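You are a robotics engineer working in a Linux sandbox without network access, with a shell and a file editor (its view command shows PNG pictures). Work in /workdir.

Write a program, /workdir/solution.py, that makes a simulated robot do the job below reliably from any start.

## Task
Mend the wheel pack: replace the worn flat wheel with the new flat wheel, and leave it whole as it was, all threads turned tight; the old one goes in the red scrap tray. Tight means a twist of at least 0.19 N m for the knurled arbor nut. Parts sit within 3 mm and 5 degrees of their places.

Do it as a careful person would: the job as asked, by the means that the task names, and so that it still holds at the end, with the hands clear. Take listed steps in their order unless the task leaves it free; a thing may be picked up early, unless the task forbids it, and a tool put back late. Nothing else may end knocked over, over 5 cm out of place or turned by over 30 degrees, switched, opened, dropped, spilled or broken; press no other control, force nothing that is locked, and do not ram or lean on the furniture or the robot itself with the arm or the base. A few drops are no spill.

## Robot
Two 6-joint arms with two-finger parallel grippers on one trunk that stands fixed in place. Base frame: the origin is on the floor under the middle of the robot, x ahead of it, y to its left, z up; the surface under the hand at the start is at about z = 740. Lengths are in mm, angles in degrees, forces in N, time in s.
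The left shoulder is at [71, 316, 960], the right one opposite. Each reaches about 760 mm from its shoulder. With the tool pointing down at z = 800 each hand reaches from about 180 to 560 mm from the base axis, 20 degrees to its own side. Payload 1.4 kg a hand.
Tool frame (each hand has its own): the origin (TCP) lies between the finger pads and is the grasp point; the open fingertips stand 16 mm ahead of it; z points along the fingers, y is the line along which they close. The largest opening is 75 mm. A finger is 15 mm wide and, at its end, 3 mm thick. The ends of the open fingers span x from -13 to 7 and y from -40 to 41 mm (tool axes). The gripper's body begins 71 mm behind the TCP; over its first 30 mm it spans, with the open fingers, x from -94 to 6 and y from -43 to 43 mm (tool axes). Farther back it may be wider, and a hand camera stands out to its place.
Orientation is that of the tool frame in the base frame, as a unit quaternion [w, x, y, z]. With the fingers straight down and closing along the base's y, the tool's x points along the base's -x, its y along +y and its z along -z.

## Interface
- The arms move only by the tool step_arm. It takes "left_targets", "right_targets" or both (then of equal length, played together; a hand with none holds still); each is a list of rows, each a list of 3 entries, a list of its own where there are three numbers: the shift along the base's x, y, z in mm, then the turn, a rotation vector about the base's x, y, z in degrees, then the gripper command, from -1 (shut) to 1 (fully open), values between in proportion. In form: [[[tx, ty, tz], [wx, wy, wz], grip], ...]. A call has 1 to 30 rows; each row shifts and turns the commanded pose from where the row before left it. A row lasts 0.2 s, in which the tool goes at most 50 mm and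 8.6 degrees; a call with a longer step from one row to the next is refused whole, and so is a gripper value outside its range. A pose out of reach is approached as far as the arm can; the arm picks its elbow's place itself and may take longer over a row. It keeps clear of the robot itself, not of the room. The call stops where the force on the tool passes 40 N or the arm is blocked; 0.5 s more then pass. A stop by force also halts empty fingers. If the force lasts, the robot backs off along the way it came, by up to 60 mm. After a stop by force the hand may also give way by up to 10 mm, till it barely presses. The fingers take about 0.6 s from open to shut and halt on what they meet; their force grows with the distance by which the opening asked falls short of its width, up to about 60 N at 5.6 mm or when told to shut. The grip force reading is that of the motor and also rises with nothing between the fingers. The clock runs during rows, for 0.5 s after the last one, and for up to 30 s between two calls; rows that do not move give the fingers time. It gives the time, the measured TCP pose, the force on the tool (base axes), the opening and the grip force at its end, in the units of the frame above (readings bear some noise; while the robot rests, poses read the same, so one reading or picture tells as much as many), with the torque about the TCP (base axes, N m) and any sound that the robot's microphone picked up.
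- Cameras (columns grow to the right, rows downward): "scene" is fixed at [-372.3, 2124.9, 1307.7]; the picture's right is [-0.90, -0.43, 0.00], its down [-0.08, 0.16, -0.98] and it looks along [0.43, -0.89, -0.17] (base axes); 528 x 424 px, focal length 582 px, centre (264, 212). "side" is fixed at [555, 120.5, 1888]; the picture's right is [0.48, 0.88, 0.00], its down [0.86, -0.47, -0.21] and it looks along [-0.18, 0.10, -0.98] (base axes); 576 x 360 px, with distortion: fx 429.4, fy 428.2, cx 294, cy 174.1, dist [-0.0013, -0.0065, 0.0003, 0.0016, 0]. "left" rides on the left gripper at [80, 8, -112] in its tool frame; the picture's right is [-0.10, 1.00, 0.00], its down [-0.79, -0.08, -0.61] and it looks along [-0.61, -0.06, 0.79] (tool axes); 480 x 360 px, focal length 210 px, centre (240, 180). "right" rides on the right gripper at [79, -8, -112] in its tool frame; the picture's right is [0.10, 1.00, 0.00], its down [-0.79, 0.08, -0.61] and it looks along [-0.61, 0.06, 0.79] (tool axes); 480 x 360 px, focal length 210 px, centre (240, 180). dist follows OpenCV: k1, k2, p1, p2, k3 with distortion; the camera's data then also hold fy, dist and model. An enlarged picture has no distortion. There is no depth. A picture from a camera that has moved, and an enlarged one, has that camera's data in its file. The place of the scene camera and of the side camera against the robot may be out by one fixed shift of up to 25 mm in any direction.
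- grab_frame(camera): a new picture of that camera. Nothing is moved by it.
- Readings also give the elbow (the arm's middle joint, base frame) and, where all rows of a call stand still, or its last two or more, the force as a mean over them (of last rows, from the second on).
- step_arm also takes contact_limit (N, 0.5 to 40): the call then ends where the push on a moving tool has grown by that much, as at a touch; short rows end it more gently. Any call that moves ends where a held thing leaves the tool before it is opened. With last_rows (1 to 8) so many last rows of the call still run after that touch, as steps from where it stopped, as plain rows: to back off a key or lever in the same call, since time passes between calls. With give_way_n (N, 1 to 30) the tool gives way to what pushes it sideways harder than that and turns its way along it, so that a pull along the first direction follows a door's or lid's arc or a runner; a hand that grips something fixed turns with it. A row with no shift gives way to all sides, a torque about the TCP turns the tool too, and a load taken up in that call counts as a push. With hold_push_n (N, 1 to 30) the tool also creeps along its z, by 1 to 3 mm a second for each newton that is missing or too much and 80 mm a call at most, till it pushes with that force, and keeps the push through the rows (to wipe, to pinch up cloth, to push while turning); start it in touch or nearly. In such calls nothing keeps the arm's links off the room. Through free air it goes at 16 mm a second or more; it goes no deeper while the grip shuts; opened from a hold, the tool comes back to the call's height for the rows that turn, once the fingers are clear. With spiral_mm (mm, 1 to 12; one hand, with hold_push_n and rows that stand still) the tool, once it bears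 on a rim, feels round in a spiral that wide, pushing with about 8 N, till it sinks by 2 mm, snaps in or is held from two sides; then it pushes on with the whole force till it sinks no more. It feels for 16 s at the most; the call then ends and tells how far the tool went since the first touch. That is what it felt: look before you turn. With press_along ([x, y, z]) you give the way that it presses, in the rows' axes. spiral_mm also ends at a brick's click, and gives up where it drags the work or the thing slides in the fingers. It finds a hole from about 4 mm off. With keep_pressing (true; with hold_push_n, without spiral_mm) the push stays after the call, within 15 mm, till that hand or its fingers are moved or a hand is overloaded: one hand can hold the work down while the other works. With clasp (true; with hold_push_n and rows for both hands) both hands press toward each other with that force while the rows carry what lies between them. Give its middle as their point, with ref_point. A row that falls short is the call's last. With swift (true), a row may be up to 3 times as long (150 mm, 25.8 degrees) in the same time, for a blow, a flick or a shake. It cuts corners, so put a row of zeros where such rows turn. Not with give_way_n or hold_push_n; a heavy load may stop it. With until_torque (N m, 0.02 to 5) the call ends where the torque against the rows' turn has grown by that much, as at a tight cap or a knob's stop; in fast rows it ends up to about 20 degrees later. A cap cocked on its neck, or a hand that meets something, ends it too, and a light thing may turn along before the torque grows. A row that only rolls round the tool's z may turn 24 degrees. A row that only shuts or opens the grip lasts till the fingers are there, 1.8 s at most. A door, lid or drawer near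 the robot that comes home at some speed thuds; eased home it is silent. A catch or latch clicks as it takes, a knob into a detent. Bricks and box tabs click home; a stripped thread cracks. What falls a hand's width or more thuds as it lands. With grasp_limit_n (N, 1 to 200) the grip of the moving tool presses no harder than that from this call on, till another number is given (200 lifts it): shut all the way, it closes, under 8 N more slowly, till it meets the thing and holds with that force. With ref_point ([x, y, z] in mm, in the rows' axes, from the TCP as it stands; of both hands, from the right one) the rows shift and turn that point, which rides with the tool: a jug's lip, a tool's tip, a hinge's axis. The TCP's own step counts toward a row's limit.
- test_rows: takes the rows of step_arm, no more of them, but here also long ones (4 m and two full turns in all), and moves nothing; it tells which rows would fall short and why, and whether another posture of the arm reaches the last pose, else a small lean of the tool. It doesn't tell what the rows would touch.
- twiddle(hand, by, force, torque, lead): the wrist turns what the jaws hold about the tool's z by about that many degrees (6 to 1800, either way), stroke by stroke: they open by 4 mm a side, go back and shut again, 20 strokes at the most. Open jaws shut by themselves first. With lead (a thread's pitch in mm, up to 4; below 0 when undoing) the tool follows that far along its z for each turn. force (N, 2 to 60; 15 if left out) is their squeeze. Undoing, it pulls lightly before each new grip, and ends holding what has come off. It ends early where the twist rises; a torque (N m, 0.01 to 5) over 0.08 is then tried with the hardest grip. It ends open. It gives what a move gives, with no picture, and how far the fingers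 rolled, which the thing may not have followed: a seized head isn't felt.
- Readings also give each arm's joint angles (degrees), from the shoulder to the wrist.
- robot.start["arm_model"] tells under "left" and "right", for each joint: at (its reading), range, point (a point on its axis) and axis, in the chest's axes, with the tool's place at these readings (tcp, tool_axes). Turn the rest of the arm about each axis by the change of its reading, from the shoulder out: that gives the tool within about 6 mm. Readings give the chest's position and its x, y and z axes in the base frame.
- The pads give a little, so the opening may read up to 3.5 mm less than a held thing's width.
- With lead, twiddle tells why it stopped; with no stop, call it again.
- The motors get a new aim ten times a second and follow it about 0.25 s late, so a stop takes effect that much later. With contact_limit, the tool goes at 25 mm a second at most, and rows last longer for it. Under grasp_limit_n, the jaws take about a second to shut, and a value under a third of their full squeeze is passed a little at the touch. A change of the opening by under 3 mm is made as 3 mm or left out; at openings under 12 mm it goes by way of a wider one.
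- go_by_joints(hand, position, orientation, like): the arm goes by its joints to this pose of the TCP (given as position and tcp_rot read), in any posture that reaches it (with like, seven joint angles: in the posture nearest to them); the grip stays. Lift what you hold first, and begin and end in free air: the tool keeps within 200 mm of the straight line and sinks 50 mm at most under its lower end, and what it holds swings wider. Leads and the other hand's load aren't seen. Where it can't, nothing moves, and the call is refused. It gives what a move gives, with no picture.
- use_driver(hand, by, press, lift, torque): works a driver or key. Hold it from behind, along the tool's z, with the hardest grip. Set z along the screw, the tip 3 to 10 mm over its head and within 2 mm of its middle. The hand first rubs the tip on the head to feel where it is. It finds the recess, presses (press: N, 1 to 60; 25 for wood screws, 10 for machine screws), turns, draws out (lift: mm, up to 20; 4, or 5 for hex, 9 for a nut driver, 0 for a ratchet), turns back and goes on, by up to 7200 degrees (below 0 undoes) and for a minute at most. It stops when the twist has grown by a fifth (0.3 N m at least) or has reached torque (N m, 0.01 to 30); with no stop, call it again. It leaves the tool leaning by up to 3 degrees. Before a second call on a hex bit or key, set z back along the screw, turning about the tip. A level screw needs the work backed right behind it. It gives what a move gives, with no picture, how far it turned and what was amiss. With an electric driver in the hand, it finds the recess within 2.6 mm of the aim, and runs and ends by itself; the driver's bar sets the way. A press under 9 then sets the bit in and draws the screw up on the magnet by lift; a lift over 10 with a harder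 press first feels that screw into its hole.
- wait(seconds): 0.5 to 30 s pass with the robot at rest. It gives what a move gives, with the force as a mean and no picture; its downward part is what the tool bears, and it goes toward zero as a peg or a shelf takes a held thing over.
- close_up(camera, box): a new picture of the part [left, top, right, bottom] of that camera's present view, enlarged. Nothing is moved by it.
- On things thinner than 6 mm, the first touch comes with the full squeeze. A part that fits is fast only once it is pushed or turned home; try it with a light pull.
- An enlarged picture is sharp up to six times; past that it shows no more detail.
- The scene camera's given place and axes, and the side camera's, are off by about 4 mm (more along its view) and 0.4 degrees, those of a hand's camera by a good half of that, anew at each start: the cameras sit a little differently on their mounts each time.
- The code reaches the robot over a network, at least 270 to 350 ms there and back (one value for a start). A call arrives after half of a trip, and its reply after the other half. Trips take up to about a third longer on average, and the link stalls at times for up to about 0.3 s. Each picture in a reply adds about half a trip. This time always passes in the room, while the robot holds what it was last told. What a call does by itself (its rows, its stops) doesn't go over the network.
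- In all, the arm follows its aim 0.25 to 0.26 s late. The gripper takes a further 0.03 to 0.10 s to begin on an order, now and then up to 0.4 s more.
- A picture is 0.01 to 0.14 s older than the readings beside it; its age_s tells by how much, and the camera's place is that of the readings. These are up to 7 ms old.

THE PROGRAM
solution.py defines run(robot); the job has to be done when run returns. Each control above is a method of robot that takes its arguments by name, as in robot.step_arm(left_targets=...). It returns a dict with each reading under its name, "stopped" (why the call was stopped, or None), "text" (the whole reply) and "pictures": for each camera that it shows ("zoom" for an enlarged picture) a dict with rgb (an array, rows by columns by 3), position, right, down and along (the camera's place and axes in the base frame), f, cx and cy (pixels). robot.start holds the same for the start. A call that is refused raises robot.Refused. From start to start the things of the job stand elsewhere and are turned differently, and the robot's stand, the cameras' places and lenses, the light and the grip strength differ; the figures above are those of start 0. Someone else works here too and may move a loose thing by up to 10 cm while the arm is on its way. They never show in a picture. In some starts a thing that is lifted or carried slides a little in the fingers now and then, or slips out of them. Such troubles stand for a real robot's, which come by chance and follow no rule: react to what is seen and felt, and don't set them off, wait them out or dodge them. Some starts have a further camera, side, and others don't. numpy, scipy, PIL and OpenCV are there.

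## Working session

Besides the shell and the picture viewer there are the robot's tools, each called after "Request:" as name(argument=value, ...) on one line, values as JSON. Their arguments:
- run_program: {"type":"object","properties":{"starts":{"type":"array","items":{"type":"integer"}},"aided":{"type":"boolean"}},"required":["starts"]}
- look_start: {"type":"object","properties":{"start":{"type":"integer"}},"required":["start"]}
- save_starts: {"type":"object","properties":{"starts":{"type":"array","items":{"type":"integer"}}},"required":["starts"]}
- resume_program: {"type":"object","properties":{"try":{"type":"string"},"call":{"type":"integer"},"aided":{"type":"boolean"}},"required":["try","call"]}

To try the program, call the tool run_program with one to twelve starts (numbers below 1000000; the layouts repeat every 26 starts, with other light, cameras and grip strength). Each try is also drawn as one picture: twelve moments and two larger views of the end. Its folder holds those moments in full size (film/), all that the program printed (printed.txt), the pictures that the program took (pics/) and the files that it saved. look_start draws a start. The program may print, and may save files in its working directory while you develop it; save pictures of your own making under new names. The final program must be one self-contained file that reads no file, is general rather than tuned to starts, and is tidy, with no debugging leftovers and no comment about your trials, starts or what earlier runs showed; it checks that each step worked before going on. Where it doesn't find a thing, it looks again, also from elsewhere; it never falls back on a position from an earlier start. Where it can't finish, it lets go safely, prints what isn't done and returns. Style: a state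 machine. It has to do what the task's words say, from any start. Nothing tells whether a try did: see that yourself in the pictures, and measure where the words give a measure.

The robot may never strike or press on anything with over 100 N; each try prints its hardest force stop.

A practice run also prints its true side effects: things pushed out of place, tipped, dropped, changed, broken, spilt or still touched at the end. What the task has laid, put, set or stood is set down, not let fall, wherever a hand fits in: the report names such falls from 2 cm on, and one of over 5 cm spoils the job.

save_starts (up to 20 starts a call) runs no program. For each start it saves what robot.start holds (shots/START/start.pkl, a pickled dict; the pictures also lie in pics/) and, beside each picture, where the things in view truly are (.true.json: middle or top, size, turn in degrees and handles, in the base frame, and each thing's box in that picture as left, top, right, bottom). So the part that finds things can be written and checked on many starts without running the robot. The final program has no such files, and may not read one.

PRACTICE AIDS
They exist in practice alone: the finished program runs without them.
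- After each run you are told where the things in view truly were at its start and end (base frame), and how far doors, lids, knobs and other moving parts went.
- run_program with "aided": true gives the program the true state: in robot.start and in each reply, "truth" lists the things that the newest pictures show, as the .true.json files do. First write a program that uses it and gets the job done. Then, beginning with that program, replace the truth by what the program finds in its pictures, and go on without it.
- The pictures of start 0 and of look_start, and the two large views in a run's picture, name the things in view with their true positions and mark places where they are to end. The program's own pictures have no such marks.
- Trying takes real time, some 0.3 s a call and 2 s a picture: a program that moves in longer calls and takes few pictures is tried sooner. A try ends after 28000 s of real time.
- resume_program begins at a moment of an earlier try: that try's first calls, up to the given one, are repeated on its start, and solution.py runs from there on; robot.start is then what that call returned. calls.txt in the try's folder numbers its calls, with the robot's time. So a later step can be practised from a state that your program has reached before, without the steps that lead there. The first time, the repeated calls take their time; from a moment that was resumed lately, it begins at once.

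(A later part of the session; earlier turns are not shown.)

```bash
        fits = [view.find(thing, guess @ pose(rotation=turn([0, 0, a])), span, others) for a in turns]
        seen = max(fits, key=lambda fit: fit[1])[0]
        seen, support = view.find(thing, seen, min(span, 8), others)
        if support > GOOD_FIT and tilt(seen) < 25 and abs(seen[2, 3] - TABLE) < 60 and view.has_colour(thing, seen, others):
            return seen
        return None

    def relocate(self, hand, thing, span):
        """Looks anew at a thing on the table. One that has left its place is forgotten, to be searched for."""
        seen = self.recognise(hand, thing, self.places[thing], span)
        if seen is None and span < 25:
            seen = self.recognise(hand, thing, self.places[thing], 25)
        if seen is None:
            del self.places[thing]
            raise Setback(f"the {thing.name} isn't where it was")
        self.places[thing] = hand.level_by(seen) if tilt(seen) < 7 else seen
        return self.places[thing]

    def is_bare(self, hand, place):
        """Whether the table shows bare round the held part as it hovers over this place."""
        hit, shown = self.table.lay_out(hand.look(), "wood", 0, hand.load + self.things())
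        clutter = ndimage.binary_opening(shown & ~hit, np.ones((3, 3)))
        if not (clutter & (self.table.distance(place) < max(hand.part.radius, 35) + 8)).any():
            return True
        self.table.bare &= ~clutter
        return False

    def check_scrapped(self, hand):
        wheel = self.recognise(hand, WORN, self.places.pop(WORN), 15)
        tray = self.recognise(hand, TRAY, self.places[TRAY], 10)
        if wheel is None or tray is None or norm((inverse(tray) @ wheel)[:3, 3] - UP * TRAY_FLOOR) > 30:
            raise Setback("the worn wheel doesn't show in the tray")
        self.scrapped = True

    def sight_stand(self, parts, span, others=()):
        """Corrects the main hand's readings by the stand with these parts on it. Gives the view."""
        hand, shape = self.main, stand_with(parts)
        for width in (span, 30):
            view = hand.look_at(stand_with(self.stack), self.stand, width)
            seen, support = view.find(shape, self.stand, width, hand.load + list(others), sway=2.0)
            if support > GOOD_FIT:
                hand.trim(seen, self.stand)
                view.camera = hand.pose @ hand.mount
                return view
        raise Setback("the pack doesn't look as it should")

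    def top_level(self):
        """The height over the table at which the topmost part sits on the arbor."""
        part, seat = self.stack[-1], top_of(self.stack[:-1])
        levels = np.arange(seat - 2, (ARBOR_TOP if part is NUT else seat + 3) + 2, 0.2)
        view = self.sight_stand(self.stack[:-1] if part is NUT else self.stack, 8,
                                [(NUT, self.on_arbor(z)) for z in (seat, ARBOR_TOP) if part is NUT])
        scores = [view.support(part, inverse(view.camera) @ self.on_arbor(z), (), 0.9) for z in levels]
        if max(scores) < GOOD_FIT:
            raise Setback(f"the {part.name} doesn't show on the arbor")
        return levels[np.argmax(scores)]

    # ---- Choosing places and grips ---------------------------------------

    def headroom(self, goal, heights):
        """How far the fingers and the camera stay above the things on the table at this pose."""
        fingers, camera = apply(goal, FINGER_POINTS), apply(goal, CAMERA_POINTS)
        under = self.table.at(heights, fingers)
        gaps = np.r_[(fingers[:, 2] - under)[under > 0], camera[:, 2] - self.table.at(heights, camera)]
        return gaps.min() - TABLE

    def suits(self, hand, goal, heights, spare):
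        return (self.headroom(goal, heights) > spare and hand.margin(goal) > spare
                and hand.margin(shifted(goal, UP * 50)) > spare / 2)

    def grip_for(self, hand, part, T, steepest=50.0, heights=None):
        """The heading and the least lean with which the hand can grip the part at T, or None."""
        if norm(T[:2, 3] - hand.arm.base[:2]) > 520 + 4 * steepest:
            return None
        if heights is None:
            heights = self.table.heights(self.things(), without=part)
        for spare in (14, 4):
            for lean in np.arange(NUT_LEAN if part is NUT else LEAN, steepest + 1, 3):
                for swerve in (0, 15, -15, 30, -30, 50, -50, 75, -75):
                    heading = hand.bearing(T[:3, 3]) + swerve
                    if self.suits(hand, grip_on(part, T, heading, lean), heights, spare):
                        return heading, lean
        return None

    def choose_grip(self, part):
        needs = self.tray_hand() if part is WORN else self.main
        for hand, steepest in ((needs, STEEPEST_FOR_ARBOR), (self.other(needs), 50), (needs, 50)):
            grip = self.grip_for(hand, part, self.places[part], steepest)
            if grip:
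                return (hand, *grip)
        del self.places[part]
        raise Setback(f"the {part.name} is out of reach")

    def heading_for(self, hand, T, without=None, heights=None):
        """A heading with which the hand can lay its part at T, or None."""
        if heights is None:
            heights = self.table.heights(self.things(), without)
        for swerve in (0, 15, -15, 30, -30, 50, -50):
            heading = hand.bearing(T[:3, 3]) + swerve
            if self.suits(hand, holding_at(hand, T, heading), heights, 12):
                return heading
        return None

    def free_place(self, hand, taker=None):
        """A bare place for the held part, and the heading to lay it with. The taker has to reach it too."""
        part, things = hand.part, self.things()
        spare = self.table.room(things) - max(part.radius, 35)
        heights = self.table.heights(things)
        wish = np.array([400.0, 0.0]) if taker else hand.arm.base[:2] + [380, hand.outward * 130]
        cost = (self.table.distance(wish) - 4 * np.minimum(spare, 40))[::4, ::4]
        usable = (spare > 18)[::4, ::4]
        for place in self.table.xy[::4, ::4][usable][np.argsort(cost[usable])][:120]:
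            if taker and not self.grip_for(taker, part, standing(place), STEEPEST_FOR_ARBOR - 3, heights):
                continue
            heading = self.heading_for(hand, standing(place), heights=heights)
            if heading is not None:
                return place, heading
        return None

    # ---- Moving ----------------------------------------------------------

    def withdraw(self, hand):
        self.travel(hand, next(self.lookouts(hand)), alone=False)

    def travel(self, hand, goal, alone=True):
        """Goes up, across above whatever stands between, and down to the goal. The other hand makes way first."""
        if alone:
            self.withdraw(self.other(hand))
        start = hand.pose
        rotation = turn_vector(goal[:3, :3] @ start[:3, :3].T)
        way = goal[:3, 3] - start[:3, 3]
        if norm(way) < 25 and norm(rotation) < 8 and goal[2, 3] > TABLE + 220:
            return
        heights, underside = np.minimum(self.table.heights(self.things()), 150), hand.underside()
        cruise = min(start[2, 3], goal[2, 3])
        for share in np.linspace(0, 1, 40):
            points = apply(pose(start[:3, 3] + share * way * [1, 1, 0], turn(share * rotation) @ start[:3, :3]), underside)
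            cruise = max(cruise, start[2, 3] + 18 + (TABLE + self.table.at(heights, points) - points[:, 2]).max())
        corners = [self.within_reach(hand, shifted(T, UP * (cruise - T[2, 3]))) for T in (start, goal) if cruise > T[2, 3]]
        hand.move(*corners, goal, step=25 if hand.part else 35)

    def within_reach(self, hand, T):
        """T, drawn toward the shoulder as far as it takes to reach it."""
        inward = unit((hand.arm.base - T[:3, 3]) * [1, 1, 0])
        return next((shifted(T, inward * d) for d in range(0, 120, 6) if hand.margin(shifted(T, inward * d)) > 1), T)

    def close_in(self, hand, sight_grip):
        """Looks and corrects till the open jaws stand round the hub."""
        for _ in range(5):
            grip = sight_grip()
            off = grip[:3, 3] - hand.pose[:3, 3]
            if norm(off[:2]) < 1.6 and abs(off[2]) < 1.0:
                return
            if norm(off) > 10:
                break
            hand.move(grip, fine=True)
        if norm(off) > 3.5:
            raise Setback("the jaws don't get round the hub")

    def lay(self, hand, T, heading):
        """Lowers the held part at T till it bears, lets go and lifts the hand. Gives the part's pose."""
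        hand.move(holding_at(hand, shifted(T, UP * 14), heading), step=12)
        for depth in range(2, 28, 5):
            hand.move(holding_at(hand, shifted(T, -UP * depth), heading), step=4)
            if hand.lag[2] > 3:
                break
        else:
            raise Setback(f"the {hand.part.name} meets nothing to rest on")
        hand.move(shifted(hand.pose, -UP))
        laid = hand.pose @ hand.in_hand
        hand.let_go(READY_OPENING)
        hand.move(shifted(hand.pose, UP * 30), step=12)
        return laid

    # ---- Work at the arbor -----------------------------------------------

    def on_arbor(self, level):
        return standing(self.stand[:3, 3], level)

    def grip_on_arbor(self, level, heading, lean):
        return grip_on(self.stack[-1], self.on_arbor(level), heading, lean)

    def go_over_arbor(self, heading, lean):
        self.main.jaws = READY_OPENING
        level = ARBOR_TOP + 26 if NUT in self.stack else ARBOR_TOP
        self.travel(self.main, self.grip_on_arbor(level, heading, lean))

    def lift_off(self, level, in_hand):
        """Draws the gripped part, now at this level, up and clear of the arbor."""
        hand = self.main
        hand.part, hand.in_hand = self.stack.pop(), in_hand
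        hand.move(shifted(hand.pose, UP * (ARBOR_TOP + 12 - level)), step=6, grasp_limit_n=CARRY_GRIP)
        hand.study_load()
        self.sight_stand(self.stack, 8)

    def line_up(self, level, heading):
        """Brings the held part onto the arbor's axis at this level."""
        hand = self.main
        for attempt in range(5):
            hand.move(holding_at(hand, self.on_arbor(level), heading), step=5, fine=attempt > 0)
            hand.study_load()
            self.sight_stand(self.stack, 6)
            held = hand.pose @ hand.in_hand
            if norm(held[:2, 3] - self.stand[:2, 3]) < 0.8 + 0.15 * attempt and tilt(held) < 1.5:
                return

    def push_down(self, seat, heading):
        """Lowers the held part along the arbor. Tells whether it got to the seat."""
        hand = self.main
        level = (hand.pose @ hand.in_hand)[2, 3] - TABLE
        for _ in range(7):
            aim = max(seat - 3, level - (12 if level > SHOULDER - 3 else 22))
            hand.move(holding_at(hand, self.on_arbor(aim), heading), step=3)
            hand.study_load()
            self.sight_stand(self.stack, 6)
            level = (hand.pose @ hand.in_hand)[2, 3] - TABLE
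            if level < seat + 1.5:
                return True
        return False

    def stroke(self):
        """The least and the greatest heading at which the main hand reaches the nut."""
        hand, bearing = self.main, self.main.bearing(self.stand[:3, 3])
        ends = []
        for way in (-1, 1):
            reach = 30
            while reach < 95 and all(hand.margin(grip_on(NUT, self.on_arbor(level), bearing + way * (reach + 5), NUT_LEAN)) > 3
                                     for level in (SHOULDER, ARBOR_TOP + 30)):
                reach += 5
            ends.append(bearing + way * reach)
        return ends

    def arc(self, level, start, end, rise, swing):
        """Grips on the nut from one heading to another."""
        shares = np.linspace(0, 1, int(np.ceil(abs(end - start) / swing)) + 1)[1:]
        return [self.grip_on_arbor(level + s * rise, start + s * (end - start), NUT_LEAN) for s in shares]

    def grip_nut(self, level, heading):
        self.main.move(self.grip_on_arbor(level, heading, NUT_LEAN))
        if not self.main.shut(NUT_GRIP):
            raise Setback("no hold on the nut")

    def turn_nut(self, level, start, end):
        self.grip_nut(level, start)
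        self.main.move(*self.arc(level, start, end, PITCH * (end - start) / 360, 8.3))

    def swing_back(self, level, start, end):
        """Opens the jaws and takes them round the nut for the next stroke."""
        self.main.jaws = READY_OPENING + 6
        self.main.move(*self.arc(level, start, end, 0, 14), swing=20, first=1, swift=True)


E
cat > src/90_run.py <<'E'
def run(robot):
    Job(robot).run()
E
python3 - <<'E'
f='/workdir/src/30_vision.py';s=open(f).read()
s=s.replace('''def support(self, shape, T, others):
        """The share of the shape's edges that the picture bears out."""''','''def support(self, shape, T, others, play=0.4):
        """The share of the shape's edges that the picture bears out, to within about play (mm)."""''')
s=s.replace("offset, strength = self.steps_across(uv, normal, 4)\n        width = max(1.0, 0.4 * self.f / norm(T[:3, 3]))","width = max(1.0, play * self.f / P[:, 2].mean())\n        offset, strength = self.steps_across(uv, normal, int(2 * width) + 2)").replace("_, uv, normal = self.normals(T, points, tangents)\n        width","P, uv, normal = self.normals(T, points, tangents)\n        width")
open(f,'w').write(s)
E
cat > exp_survey.py <<'E'
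def run(robot):
    robot=_REC[0]=_Rec(robot)
    J=Job(robot);t=_time.process_time()
    J.survey()
    print('cpu',_time.process_time()-t)
    print('RESULT stand',J.stand[:3,3],turn_vector(J.stand[:3,:3]),*[(k.name,T[:3,3],turn_vector(T[:3,:3])) for k,T in J.places.items()])
    for h in J.hands: print(h.side,h.shift,turn_vector(h.twist))
    H=J.table.heights(J.things())
    cv2.imwrite('map.png',np.dstack([J.table.seen*80,J.table.bare*160,np.clip(H*2,0,255)]).astype(np.uint8)[::-1,::-1])
    _pk.dump((J.table.bare,J.table.seen,J.stand,{k.name:T for k,T in J.places.items()},[(h.shift,h.twist) for h in J.hands]),open('map.pkl','wb'))
    h=J.hands[1];T=J.places[TRAY]
    for d in ([-100,0,130],[-45,0,100]):
        J.travel(h,pose(T[:3,3]+d,attitude(h.bearing(T[:3,3]),22)));J.recognise(h,TRAY,T,25)
    print(_TM)
E
cat > build.sh <<'E'
#!/bin/bash
# build.sh [exp.py]: development build with recorder; without argument the final file
cd /workdir
if [ -n "$1" ]; then cat src/0*.py src/[1-8]*.py devtail.py $1 > solution.py; else cat src/*.py > solution.py; fi
python3 -m py_compile solution.py; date
E
chmod +x build.sh; ./build.sh exp_survey.py
```

```text
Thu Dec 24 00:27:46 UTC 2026
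```

Request:
run_program(starts=[1,8,18,22])

```text
start 1: the program crashed; ended at 13 s after 10 calls; force stops 0; side effects: none; picture: runs/008_start1/film.png
truly, at the start (base frame, mm): new flat wheel middle [678.0, -112.0, 750.0], turned -5.0 degrees; bevel wheel middle [553.0, 315.0, 814.0], turned -90.0 degrees; thick spacer middle [553.0, 315.0, 828.0], turned -90.0 degrees; dish wheel middle [553.0, 315.0, 841.0], turned -90.0 degrees; knurled arbor nut middle [553.0, 315.0, 857.0], turned -90.0 degrees; worn flat wheel middle [553.0, 315.0, 794.0], turned -90.0 degrees; red scrap tray top [513.0, -255.0, 744.0], turned -90.0 degrees; red scrap tray middle [513.0, -255.0, 751.0], turned -90.0 degrees; desk code reader middle [503.0, 55.0, 769.0], turned -80.0 degrees
truly, at the end (base frame, mm): new flat wheel middle [678.0, -112.0, 750.0], turned -5.0 degrees; bevel wheel middle [553.0, 315.0, 814.0], turned -90.0 degrees; thick spacer middle [553.0, 315.0, 828.0], turned -90.0 degrees; dish wheel middle [553.0, 315.0, 841.0], turned -90.0 degrees; knurled arbor nut middle [553.0, 315.0, 857.0], turned -90.0 degrees; worn flat wheel middle [553.0, 315.0, 794.0], turned -90.0 degrees; red scrap tray top [513.0, -255.0, 744.0], turned -90.0 degrees; red scrap tray middle [513.0, -255.0, 751.0], turned -90.0 degrees; desk code reader middle [503.0, 55.0, 769.0], turned -80.0 degrees
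rot [ 0.46 -1.03  1.89]
  @7 find wheel pack s=0.65 at [558.92 317.99 748.41] d [-13.08   1.99   8.41] rot [ 0.41 -1.09  5.76]
  @7 find wheel pack s=0.64 at [558.78 318.09 748.49] d [-13.22   2.09   8.49] rot [ 0.57 -1.02 -5.89]
  @7 find wheel pack s=0.61 at [558.63 318.11 748.55] d [-13.37   2.11   8.55] rot [ 0.58 -0.97 -7.03]
  @7 find wheel pack s=0.61 at [558.58 318.15 748.54] d [-13.42   2.15   8.54] rot [ 0.48 -1.    6.74]
  @7 find wheel pack s=0.61 at [558.65 318.07 748.52] d [-13.35   2.07   8.52] rot [ 0.43 -1.03  7.63]
  @7 find wheel pack s=0.62 at [558.53 318.   748.56] d [-13.47   2.     8.56] rot [ 0.48 -0.95 -2.23]
  @7 find wheel pack s=0.74 at [558.99 318.16 748.36] d [-13.01   2.16   8.36] rot [ 0.45 -1.12 11.73]
  @7 find wheel pack s=0.74 at [558.98 318.17 748.38] d [-0.    0.01  0.02] rot [ 0.01 -0.01  0.03]
  @10 find red scrap tray s=0.46 at [ 594.64 -252.35  702.4 ] d [  2.64   3.65 -37.6 ] rot [ 4.42  2.32 -0.51]
Traceback (most recent call last):
  File "solution.py", line 1357, in run
    J.survey()
    ~~~~~~~~^^
  File "solution.py", line 831, in survey
    self.places[thing] = self.search(thing)
                         ~~~~~~~~~~~^^^^^^^
  File "solution.py", line 1057, in search
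    seen = self.recognise(hand, thing, standing(place), 35, any_turn=True)
  File "solution.py", line 1066, in recognise
    fits = [view.find(thing, guess @ pose(rotation=turn([0, 0, a])), span, others) for a in turns]
            ~~~~~~~~~^^^^^^^^^^^^^^^^^^^^^^^^^^^^^^^^^^^^^^^^^^^^^^^^^^^^^^^^^^^^^
  File "solution.py", line 1342, in _find
    _pk.dump(dict(n=n,png=cv2.imencode('.png',self.rgb)[1],f=self.f,centre=self.centre,camera=self.camera,tool=self.tool,opening=self.opening,shape=shape.__dict__,guess=guess,T=T,s=s,a=a,k={x:([(o.__dict__,w) for o,w in y] if x=='others' else y) for x,y in k.items()},truth=_REC[0].truth),_LOG);_LOG.flush()
    ~~~~~~~~^^^^^^^^^^^^^^^^^^^^^^^^^^^^^^^^^^^^^^^^^^^^^^^^^^^^^^^^^^^^^^^^^^^^^^^^^^^^^^^^^^^^^^^^^^^^^^^^^^^^^^^^^^^^^^^^^^^^^^^^^^^^^^^^^^^^^^^^^^^^^^^^^^^^^^^^^^^^^^^^^^^^^^^^^^^^^^^^^^^^^^^^^^^^^^^^^^^^^^^^^^^^^^^^^^^^^^^^^^^^^^^^^^^^^^^^^^^^^^^^^^^^^^^^^^^^^^^^^^^^^^^^^^^^^^^^^^^^^^^^^^
_pickle.PicklingError: Can't pickle <class '<run_path>.Thing'>: import of module '<run_path>' failed

start 8: the program crashed; ended at 13 s after 10 calls; force stops 0; side effects: none; picture: runs/008_start8/film.png
truly, at the start (base frame, mm): new flat wheel middle [398.0, -139.0, 750.0], turned 9.0 degrees; bevel wheel middle [553.0, 215.0, 814.0], turned -90.0 degrees; thick spacer middle [553.0, 215.0, 828.0], turned -90.0 degrees; dish wheel middle [553.0, 215.0, 841.0], turned -90.0 degrees; knurled arbor nut middle [553.0, 215.0, 857.0], turned -90.0 degrees; worn flat wheel middle [553.0, 215.0, 794.0], turned -90.0 degrees; red scrap tray top [564.0, -223.0, 744.0], turned -10.0 degrees; desk code reader middle [503.0, -45.0, 769.0], turned -80.0 degrees
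truly, at the end (base frame, mm): new flat wheel middle [398.0, -139.0, 750.0], turned 9.0 degrees; bevel wheel middle [553.0, 215.0, 814.0], turned -90.0 degrees; thick spacer middle [553.0, 215.0, 828.0], turned -90.0 degrees; dish wheel middle [553.0, 215.0, 841.0], turned -90.0 degrees; knurled arbor nut middle [553.0, 215.0, 857.0], turned -90.0 degrees; worn flat wheel middle [553.0, 215.0, 794.0], turned -90.0 degrees; red scrap tray top [564.0, -223.0, 744.0], turned -10.0 degrees; red scrap tray middle [564.0, -223.0, 751.0], turned -10.0 degrees; desk code reader middle [503.0, -45.0, 769.0], turned -80.0 degrees
.1 ] d [-8.9   3.39  4.1 ] rot [-2.24 -0.02 -4.95]
  @7 find wheel pack s=0.63 at [554.85 207.51 744.19] d [-9.15  3.51  4.19] rot [-2.19  0.27  7.12]
  @7 find wheel pack s=0.64 at [554.81 207.56 744.2 ] d [-9.19  3.56  4.2 ] rot [-2.17  0.06 -4.49]
  @7 find wheel pack s=0.60 at [554.43 207.66 744.36] d [-9.57  3.66  4.36] rot [-2.16  0.13 -5.4 ]
  @7 find wheel pack s=0.60 at [554.53 207.56 744.26] d [-9.47  3.56  4.26] rot [-2.2   0.19 -3.47]
  @7 find wheel pack s=0.60 at [554.86 207.41 744.17] d [-9.14  3.41  4.17] rot [-2.25  0.2   2.77]
  @7 find wheel pack s=0.62 at [554.75 207.44 744.17] d [-9.25  3.44  4.17] rot [-2.23  0.28  4.1 ]
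  @7 find wheel pack s=0.63 at [554.7  207.5  744.16] d [-9.3   3.5   4.16] rot [-2.18  0.37  6.98]
  @7 find wheel pack s=0.69 at [554.74 207.57 744.24] d [ 0.01 -0.   -0.  ] rot [ 0. -0.  0.]
  @10 find red scrap tray s=0.35 at [ 550.8  -229.67  687.16] d [ 42.8    6.33 -52.84] rot [ 8.49 -4.8  -7.42]
Traceback (most recent call last):
  File "solution.py", line 1357, in run
    J.survey()
    ~~~~~~~~^^
  File "solution.py", line 831, in survey
    self.places[thing] = self.search(thing)
                         ~~~~~~~~~~~^^^^^^^
  File "solution.py", line 1057, in search
    seen = self.recognise(hand, thing, standing(place), 35, any_turn=True)
  File "solution.py", line 1066, in recognise
    fits = [view.find(thing, guess @ pose(rotation=turn([0, 0, a])), span, others) for a in turns]
            ~~~~~~~~~^^^^^^^^^^^^^^^^^^^^^^^^^^^^^^^^^^^^^^^^^^^^^^^^^^^^^^^^^^^^^
  File "solution.py", line 1342, in _find
    _pk.dump(dict(n=n,png=cv2.imencode('.png',self.rgb)[1],f=self.f,centre=self.centre,camera=self.camera,tool=self.tool,opening=self.opening,shape=shape.__dict__,guess=guess,T=T,s=s,a=a,k={x:([(o.__dict__,w) for o,w in y] if x=='others' else y) for x,y in k.items()},truth=_REC[0].truth),_LOG);_LOG.flush()
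    ~~~~~~~~^^^^^^^^^^^^^^^^^^^^^^^^^^^^^^^^^^^^^^^^^^^^^^^^^^^^^^^^^^^^^^^^^^^^^^^^^^^^^^^^^^^^^^^^^^^^^^^^^^^^^^^^^^^^^^^^^^^^^^^^^^^^^^^^^^^^^^^^^^^^^^^^^^^^^^^^^^^^^^^^^^^^^^^^^^^^^^^^^^^^^^^^^^^^^^^^^^^^^^^^^^^^^^^^^^^^^^^^^^^^^^^^^^^^^^^^^^^^^^^^^^^^^^^^^^^^^^^^^^^^^^^^^^^^^^^^^^^^^^^^^^
_pickle.PicklingError: Can't pickle <class '<run_path>.Thing'>: import of module '<run_path>' failed

start 18: the program crashed; ended at 14 s after 10 calls; force stops 0; side effects: none; picture: runs/008_start18/film.png
truly, at the start (base frame, mm): new flat wheel middle [317.0, 12.0, 750.0], turned -157.0 degrees; bevel wheel middle [453.0, 415.0, 814.0], turned -90.0 degrees; thick spacer middle [453.0, 415.0, 828.0], turned -90.0 degrees; dish wheel middle [453.0, 415.0, 841.0], turned -90.0 degrees; knurled arbor nut middle [453.0, 415.0, 857.0], turned -90.0 degrees; worn flat wheel middle [453.0, 415.0, 794.0], turned -90.0 degrees; red scrap tray top [413.0, -155.0, 744.0], turned -90.0 degrees; red scrap tray middle [413.0, -155.0, 751.0], turned -90.0 degrees
truly, at the end (base frame, mm): new flat wheel middle [317.0, 12.0, 750.0], turned -157.0 degrees; bevel wheel middle [453.0, 415.0, 814.0], turned -90.0 degrees; thick spacer middle [453.0, 415.0, 828.0], turned -90.0 degrees; dish wheel middle [453.0, 415.0, 841.0], turned -90.0 degrees; knurled arbor nut middle [453.0, 415.0, 857.0], turned -90.0 degrees; worn flat wheel middle [453.0, 415.0, 794.0], turned -90.0 degrees; red scrap tray top [413.0, -155.0, 744.0], turned -90.0 degrees; desk code reader middle [403.0, 155.0, 769.0], turned -80.0 degrees; red scrap tray middle [413.0, -155.0, 751.0], turned -90.0 degrees
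68 737.5 ] d [-7.06 -1.32 -2.5 ] rot [-1.14  0.38 -6.81]
  @7 find wheel pack s=0.70 at [452.91 406.69 737.46] d [-7.09 -1.31 -2.54] rot [-1.09  0.54  5.98]
  @7 find wheel pack s=0.70 at [452.81 406.68 737.48] d [-7.19 -1.32 -2.52] rot [-1.14  0.47 -5.88]
  @7 find wheel pack s=0.65 at [452.82 406.54 737.52] d [-7.18 -1.46 -2.48] rot [-1.22  0.44 -6.71]
  @7 find wheel pack s=0.63 at [452.65 406.48 737.52] d [-7.35 -1.52 -2.48] rot [-1.24  0.59 -0.89]
  @7 find wheel pack s=0.64 at [453.16 406.67 737.48] d [-6.84 -1.33 -2.52] rot [-1.1   0.41  6.75]
  @7 find wheel pack s=0.64 at [452.83 406.66 737.47] d [-7.17 -1.34 -2.53] rot [-1.1   0.58  5.99]
  @7 find wheel pack s=0.77 at [452.74 406.53 737.58] d [-7.26 -1.47 -2.42] rot [-1.14  0.63 11.26]
  @7 find wheel pack s=0.78 at [453.2  406.58 737.42] d [-0. -0.  0.] rot [-0.  0. -0.]
  @10 find red scrap tray s=0.43 at [ 431.57 -138.09  735.49] d [-28.43  -2.09  -4.51] rot [ 2.43 -0.91 -3.29]
Traceback (most recent call last):
  File "solution.py", line 1357, in run
    J.survey()
    ~~~~~~~~^^
  File "solution.py", line 831, in survey
    self.places[thing] = self.search(thing)
                         ~~~~~~~~~~~^^^^^^^
  File "solution.py", line 1057, in search
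    seen = self.recognise(hand, thing, standing(place), 35, any_turn=True)
  File "solution.py", line 1066, in recognise
    fits = [view.find(thing, guess @ pose(rotation=turn([0, 0, a])), span, others) for a in turns]
            ~~~~~~~~~^^^^^^^^^^^^^^^^^^^^^^^^^^^^^^^^^^^^^^^^^^^^^^^^^^^^^^^^^^^^^
  File "solution.py", line 1342, in _find
    _pk.dump(dict(n=n,png=cv2.imencode('.png',self.rgb)[1],f=self.f,centre=self.centre,camera=self.camera,tool=self.tool,opening=self.opening,shape=shape.__dict__,guess=guess,T=T,s=s,a=a,k={x:([(o.__dict__,w) for o,w in y] if x=='others' else y) for x,y in k.items()},truth=_REC[0].truth),_LOG);_LOG.flush()
    ~~~~~~~~^^^^^^^^^^^^^^^^^^^^^^^^^^^^^^^^^^^^^^^^^^^^^^^^^^^^^^^^^^^^^^^^^^^^^^^^^^^^^^^^^^^^^^^^^^^^^^^^^^^^^^^^^^^^^^^^^^^^^^^^^^^^^^^^^^^^^^^^^^^^^^^^^^^^^^^^^^^^^^^^^^^^^^^^^^^^^^^^^^^^^^^^^^^^^^^^^^^^^^^^^^^^^^^^^^^^^^^^^^^^^^^^^^^^^^^^^^^^^^^^^^^^^^^^^^^^^^^^^^^^^^^^^^^^^^^^^^^^^^^^^^
_pickle.PicklingError: Can't pickle <class '<run_path>.Thing'>: import of module '<run_path>' failed

start 22: the program crashed; ended at 14 s after 10 calls; force stops 0; side effects: none; picture: runs/008_start22/film.png
truly, at the start (base frame, mm): new flat wheel middle [448.0, -177.0, 750.0], turned -69.0 degrees; bevel wheel middle [553.0, 215.0, 814.0], turned -90.0 degrees; thick spacer middle [553.0, 215.0, 828.0], turned -90.0 degrees; dish wheel middle [553.0, 215.0, 841.0], turned -90.0 degrees; knurled arbor nut middle [553.0, 215.0, 857.0], turned -90.0 degrees; worn flat wheel middle [553.0, 215.0, 794.0], turned -90.0 degrees; red scrap tray top [513.0, -355.0, 744.0], turned -90.0 degrees; desk code reader middle [503.0, -45.0, 769.0], turned -80.0 degrees
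truly, at the end (base frame, mm): new flat wheel middle [448.0, -177.0, 750.0], turned -69.0 degrees; bevel wheel middle [553.0, 215.0, 814.0], turned -90.0 degrees; thick spacer middle [553.0, 215.0, 828.0], turned -90.0 degrees; dish wheel middle [553.0, 215.0, 841.0], turned -90.0 degrees; knurled arbor nut middle [553.0, 215.0, 857.0], turned -90.0 degrees; worn flat wheel middle [553.0, 215.0, 794.0], turned -90.0 degrees; red scrap tray top [513.0, -355.0, 744.0], turned -90.0 degrees; red scrap tray middle [513.0, -355.0, 751.0], turned -90.0 degrees; desk code reader middle [503.0, -45.0, 769.0], turned -80.0 degrees
2] rot [ 0.07 -2.24 -7.55]
  @7 find wheel pack s=0.67 at [561.45 206.76 754.25] d [-22.55   6.76  14.25] rot [-0.08 -2.23  3.92]
  @7 find wheel pack s=0.67 at [561.44 206.78 754.24] d [-22.56   6.78  14.24] rot [ 0.17 -2.22 -8.  ]
  @7 find wheel pack s=0.63 at [561.53 206.68 754.2 ] d [-22.47   6.68  14.2 ] rot [ 0.07 -2.23 -5.54]
  @7 find wheel pack s=0.63 at [561.32 206.76 754.27] d [-22.68   6.76  14.27] rot [-0.03 -2.18  0.91]
  @7 find wheel pack s=0.64 at [561.36 206.76 754.27] d [-22.64   6.76  14.27] rot [ 0.04 -2.2  -2.96]
  @7 find wheel pack s=0.64 at [561.36 206.76 754.27] d [-22.64   6.76  14.27] rot [-0.07 -2.2   2.9 ]
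  @7 find wheel pack s=0.72 at [561.38 206.74 754.3 ] d [-22.62   6.74  14.3 ] rot [-0.22 -2.22  9.64]
  @7 find wheel pack s=0.72 at [561.36 206.8  754.32] d [-0.02  0.06  0.03] rot [ 0.03 -0.01  0.1 ]
  @10 find red scrap tray s=0.57 at [ 535.31 -332.67  723.  ] d [-20.69  -0.67 -17.  ] rot [1.97 0.7  3.29]
Traceback (most recent call last):
  File "solution.py", line 1357, in run
    J.survey()
    ~~~~~~~~^^
  File "solution.py", line 831, in survey
    self.places[thing] = self.search(thing)
                         ~~~~~~~~~~~^^^^^^^
  File "solution.py", line 1057, in search
    seen = self.recognise(hand, thing, standing(place), 35, any_turn=True)
  File "solution.py", line 1066, in recognise
    fits = [view.find(thing, guess @ pose(rotation=turn([0, 0, a])), span, others) for a in turns]
            ~~~~~~~~~^^^^^^^^^^^^^^^^^^^^^^^^^^^^^^^^^^^^^^^^^^^^^^^^^^^^^^^^^^^^^
  File "solution.py", line 1342, in _find
    _pk.dump(dict(n=n,png=cv2.imencode('.png',self.rgb)[1],f=self.f,centre=self.centre,camera=self.camera,tool=self.tool,opening=self.opening,shape=shape.__dict__,guess=guess,T=T,s=s,a=a,k={x:([(o.__dict__,w) for o,w in y] if x=='others' else y) for x,y in k.items()},truth=_REC[0].truth),_LOG);_LOG.flush()
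    ~~~~~~~~^^^^^^^^^^^^^^^^^^^^^^^^^^^^^^^^^^^^^^^^^^^^^^^^^^^^^^^^^^^^^^^^^^^^^^^^^^^^^^^^^^^^^^^^^^^^^^^^^^^^^^^^^^^^^^^^^^^^^^^^^^^^^^^^^^^^^^^^^^^^^^^^^^^^^^^^^^^^^^^^^^^^^^^^^^^^^^^^^^^^^^^^^^^^^^^^^^^^^^^^^^^^^^^^^^^^^^^^^^^^^^^^^^^^^^^^^^^^^^^^^^^^^^^^^^^^^^^^^^^^^^^^^^^^^^^^^^^^^^^^^^
_pickle.PicklingError: Can't pickle <class '<run_path>.Thing'>: import of module '<run_path>' failed
```

```bash
cd /workdir && ls && wc -l src/* && cat build.sh && cat src/05_head.py src/10_geometry.py src/20_shapes.py
```

```text
__pycache__
build.sh
bundle.pkl
bundle.py
dev.py
dev0.py
devtail.py
exp1.py
exp_survey.py
fingfit.py
kin.py
mont.py
mountstat.py
pics
runs
shots
solution.py
src
start0
summ.py
v
    7 src/05_head.py
   83 src/10_geometry.py
  179 src/20_shapes.py
  189 src/30_vision.py
   94 src/35_table.py
  206 src/40_hand.py
  559 src/50_job.py
    2 src/90_run.py
 1319 total
#!/bin/bash
# build.sh [exp.py]: development build with recorder; without argument the final file
cd /workdir
if [ -n "$1" ]; then cat src/0*.py src/[1-8]*.py devtail.py $1 > solution.py; else cat src/*.py > solution.py; fi
python3 -m py_compile solution.py; date
"""Replaces the worn flat wheel of the wheel pack and scraps the old one.

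The arms' readings are some millimetres and degrees off, so every grip and
every fit is steered by the hand's own camera: the known shapes of the things
are laid on the edges in its picture. The work is a state machine (class Job).
"""

import cv2
import numpy as np
from scipy import ndimage
from scipy.spatial.transform import Rotation

# --------------------------------------------------------------------------
# Geometry. Poses are 4 x 4 matrices; lengths in mm, angles in degrees.
# --------------------------------------------------------------------------

TABLE = 740.0
UP = np.array([0.0, 0.0, 1.0])
FINGERS_DOWN = np.diag([-1.0, 1.0, -1.0])
norm = np.linalg.norm
inverse = np.linalg.inv


def turn(vector):
    return cv2.Rodrigues(np.radians(np.asarray(vector, float)))[0]


def turn_vector(matrix):
    return np.degrees(Rotation.from_matrix(matrix).as_rotvec())


def pose(position=(0, 0, 0), rotation=None):
    T = np.eye(4)
    T[:3, 3] = position
    if rotation is not None:
        T[:3, :3] = rotation
    return T


def squared(T):
    """T with its axes made square again."""
    return pose(T[:3, 3], Rotation.from_matrix(T[:3, :3]).as_matrix())


def apply(T, points):
    return np.asarray(points, float) @ T[:3, :3].T + T[:3, 3]


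def unit(v):
    return v / np.maximum(norm(v, axis=-1, keepdims=True), 1e-12)


def angle_between(a, b):
    return float(np.degrees(np.arctan2(norm(np.cross(a, b)), np.dot(a, b))))


def turn_onto(a, b):
    """The smallest rotation that takes direction a to direction b."""
    return turn(unit(np.cross(a, b)) * angle_between(a, b))


def attitude(heading, lean):
    """Tool axes with level jaws and the fingers leaning out from straight down."""
    return turn([0, 0, heading]) @ turn([0, -lean, 0]) @ FINGERS_DOWN


def shifted(T, shift):
    return pose(T[:3, 3] + shift, T[:3, :3])


def around(T, radius, low, high):
    """Points on a drum that stands at T."""
    a = np.radians(np.arange(0, 360, 30))
    return apply(T, np.vstack([np.c_[radius * np.cos(a), radius * np.sin(a), z + 0 * a] for z in (low, high)]))


def standing(place, height=0.0):
    """The upright pose over a place on the table."""
    return pose([place[0], place[1], TABLE + height])


def unspun(T):
    """The pose of a round thing, without the turn about its own axis."""
    return pose(T[:3, 3], turn_onto(UP, T[:3, 2]))


def tilt(T):
    return angle_between(UP, T[:3, 2])


# --------------------------------------------------------------------------
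# Shapes of the things. Each has its origin in the middle of its underside.
# --------------------------------------------------------------------------

class Shape:
    """Edges to look for in a picture, and solids that can hide them."""

    def __init__(self):
        self.circles = []   # (x, y, z, radius)
        self.lines = []     # (from, to)
        self.barrels = []   # (from, to, radius): round faces, seen by their outline
        self.cones = []     # (low, high, radius at low, radius at high, radius of the bore): solid
        self.boxes = []     # (low corner, high corner): solid

    def rings(self, *rings):
        self.circles += [(0, 0, z, r) for r, z in rings]
        return self

    def drum(self, radius, low, high, bore=0.0):
        self.barrels.append((UP * low, UP * high, radius))
        return self.cone(low, high, radius, radius, bore)

    def cone(self, low, high, r_low, r_high, bore=0.0):
        self.cones.append((low, high, r_low, r_high, bore))
        return self

    def box(self, low, high):
        self.boxes.append((np.array(low, float), np.array(high, float)))
        return self

    def frame(self, x, y, z, corner, radius):
        """Four rounded edges that run round a rectangle, without its corners."""
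        for s in (-1, 1):
            self.barrels.append((np.array([s * x, corner - y, z]), np.array([s * x, y - corner, z]), radius))
            self.barrels.append((np.array([corner - x, s * y, z]), np.array([x - corner, s * y, z]), radius))
        return self

    def add(self, other, lift=0.0):
        self.circles += [(x, y, z + lift, r) for x, y, z, r in other.circles]
        self.lines += [(a + UP * lift, b + UP * lift) for a, b in other.lines]
        self.barrels += [(a + UP * lift, b + UP * lift, r) for a, b, r in other.barrels]
        self.cones += [(a + lift, b + lift, *radii) for a, b, *radii in other.cones]
        self.boxes += [(a + UP * lift, b + UP * lift) for a, b in other.boxes]
        return self

    def edges(self, eye, spacing):
        """Points on the edges that the shape doesn't hide from eye, and their tangents."""
        runs = []
        for x, y, z, r in self.circles:
            a = np.linspace(0, 2 * np.pi, max(12, int(2 * np.pi * r / spacing)), endpoint=False)
            c, s = np.cos(a), np.sin(a)
            runs.append((np.c_[x + r * c, y + r * s, z + 0 * a], np.c_[-s, c, 0 * a]))
        lines = list(self.lines)
        for a, b, r in self.barrels:
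            across = np.cross(unit(b - a), eye - a)
            toward = min(1.0, r / max(norm(across), 1e-6))
            for side in (-1, 1):
                out = r * (toward * unit(np.cross(across, b - a)) + side * np.sqrt(1 - toward ** 2) * unit(across))
                lines.append((a + out, b + out))
        for a, b in lines:
            a, b = np.array(a, float), np.array(b, float)
            n = max(1, int(norm(b - a) / spacing))
            runs.append((a + np.outer((np.arange(n) + 0.5) / n, b - a), np.tile(unit(b - a), (n, 1))))
        points = np.vstack([p for p, _ in runs])
        tangents = np.vstack([t for _, t in runs])
        seen = ~self.hides(points, eye, -0.4)
        return points[seen], tangents[seen]

    def hides(self, points, eye, margin):
        """Whether the solids, grown by margin, stand between eye and each point."""
        ray = eye - points
        ray = np.where(np.abs(ray) < 1e-6, 1e-6, ray)
        hidden = np.zeros(len(points), bool)
        for low, high, r_low, r_high, bore in self.cones:
            ta = (low - abs(margin) - points[:, 2]) / ray[:, 2]
            tb = (high + margin - points[:, 2]) / ray[:, 2]
            t0, t1 = np.maximum(np.minimum(ta, tb), 0), np.minimum(np.maximum(ta, tb), 1)
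            nearest = -np.sum(points[:, :2] * ray[:, :2], 1) / np.sum(ray[:, :2] ** 2, 1)
            p = points + ray * np.array([t0, t1, np.clip(nearest, t0, t1)])[..., None]
            r, wall = np.hypot(p[..., 0], p[..., 1]), np.interp(p[..., 2], [low, high], [r_low, r_high])
            hidden |= (t0 < t1) & (r < wall + margin).any(0) & (r > bore - margin).any(0)
        for low, high in self.boxes:
            ta, tb = (low - margin - points) / ray, (high + margin - points) / ray
            hidden |= np.maximum(np.minimum(ta, tb).max(1), 0) < np.minimum(np.maximum(ta, tb).min(1), 1)
        return hidden


class Thing(Shape):
    """Something on the table. band is the ring that bears its colour: inner radius, outer radius, height."""

    def __init__(self, name, colour, band, radius, height):
        super().__init__()
        self.name, self.colour, self.band, self.radius, self.height = name, colour, band, radius, height
        self.grip_level = None

    def hub(self, foot, grip_level):
        """Adds the bored boss that makes a part's top. The fingertips reach down to grip_level on it."""
        self.grip_level, top = grip_level, self.height
        self.rings((BORE + 1, top), (BORE, top - 1), (BORE, 1), (19.35, top), (20, top - 0.65), (20, foot))
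        return self.drum(20, foot, top, BORE)


def flat_wheel(name, colour):
    wheel = Thing(name, colour, (43, 50, 10), 50, 21).hub(9.8, 12)
    return wheel.rings((50, 0), (50, 9.8), (43, 9.8)).drum(50, 0, 9.8, BORE)


def bevel_wheel():
    wheel = Thing("bevel wheel", "brown", (36, 44, 7), 45, 18).hub(8, 10)
    return wheel.rings((45, 0), (41, 8), (36, 8)).cone(0, 8, 45, 41, BORE)


def dish_wheel():
    wheel = Thing("dish wheel", "red", (37, 40, 8.8), 40, 16).hub(5.8, 8)
    return wheel.rings((40, 8.8), (37, 8.8), (33, 5.8)).cone(0, 5.8, 31, 37, BORE).cone(5.8, 8.8, 37, 40, 37)


def arbor_nut():
    nut = Thing("knurled arbor nut", "dark", (9, 18, 12), 19, 16)
    nut.grip_level = 4.5
    return nut.rings((18.7, 1.1), (18.7, 15.1), (18, 16), (8.9, 16), (8.25, 15.4)).drum(18.8, 0.5, 15.8, 8.25)


def scrap_tray():
    tray = Thing("red scrap tray", "red", (0, 66, 10), 95, 22)
    tray.frame(68.5, 73.5, 20.5, 12, 1.5).frame(67, 72, 3, 12, 3)
    for s in (-1, 1):
        tray.box((s * 68.5 - 1.2, -70, 0), (s * 68.5 + 1.2, 70, 21))
        tray.box((-65, s * 73.5 - 1.2, 0), (65, s * 73.5 + 1.2, 21))
    return tray.box((-68, -73, 1), (68, 73, 7))


BORE = 10.2
SEAT = 44.0
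SHOULDER = 107.0
ARBOR_TOP = 119.0
PITCH = 1.5
TRAY_FLOOR = 4.0

NEW = flat_wheel("new flat wheel", "green")
WORN = flat_wheel("worn flat wheel", "dark")
BEVEL = bevel_wheel()
SPACER = Thing("thick spacer", "blue", (12, 19, 9), 20, 10).hub(0.65, 2.5)
THIN_SPACER = Thing("thin spacer", None, None, 20, 8).hub(0.65, None)
DISH = dish_wheel()
NUT = arbor_nut()
TRAY = scrap_tray()
WORN_PACK = [WORN, BEVEL, SPACER, DISH, NUT]
MENDED_PACK = [NEW, BEVEL, SPACER, DISH, NUT]


def top_of(parts):
    return SEAT + sum(part.height for part in parts)


def stand_with(parts):
    """The bolted-down stand with these parts on its arbor, lowest first."""
    stand = Thing("wheel pack", "blue", (45, 70, 14), 85, 125)
    stand.frame(52.2, 62.1, 10.6, 3, 2.6).frame(52.2, 62.1, 2.6, 3, 2.6).box((-54.3, -64.3, 0.7), (54.3, 64.3, 13.3))
    stand.circles += [(x, y, z, r) for x in (-42.1, 42.1) for y in (-52.1, 52.1) for z, r in ((14.2, 5.45), (16.6, 3.25))]
    stand.rings((29, 13.9), (29, 18.25), (27.5, 20), (25, 20), (25, 35.3), (24.4, 36))
    stand.drum(29, 14, 18.25).drum(25, 20, 35.3).add(THIN_SPACER, SEAT - THIN_SPACER.height)
    stand.drum(10, SEAT, SHOULDER).drum(7.8, SHOULDER + 2, ARBOR_TOP - 1.5).rings((10, SHOULDER), (6.2, ARBOR_TOP))
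    for i, part in enumerate(parts):
        stand.add(part, top_of(parts[:i]))
    return stand


def fingers_at(opening):
    """The outline of both fingers as their camera sees it, in tool axes."""
    corners = [(-28.1, 0, -13), (-5.5, 0, 13), (5.5, 0, 13), (5.5, 2.8, 13.9),
               (5.9, 2.9, 12), (6.2, 7.55, -14.7), (6.6, 14.9, -33)]
    fingers = Shape()
    for side in (-1, 1):
        chain = [(x, side * (opening / 2 + y), z) for x, y, z in corners]
        fingers.lines += list(zip(chain, chain[1:]))
    return fingers
```

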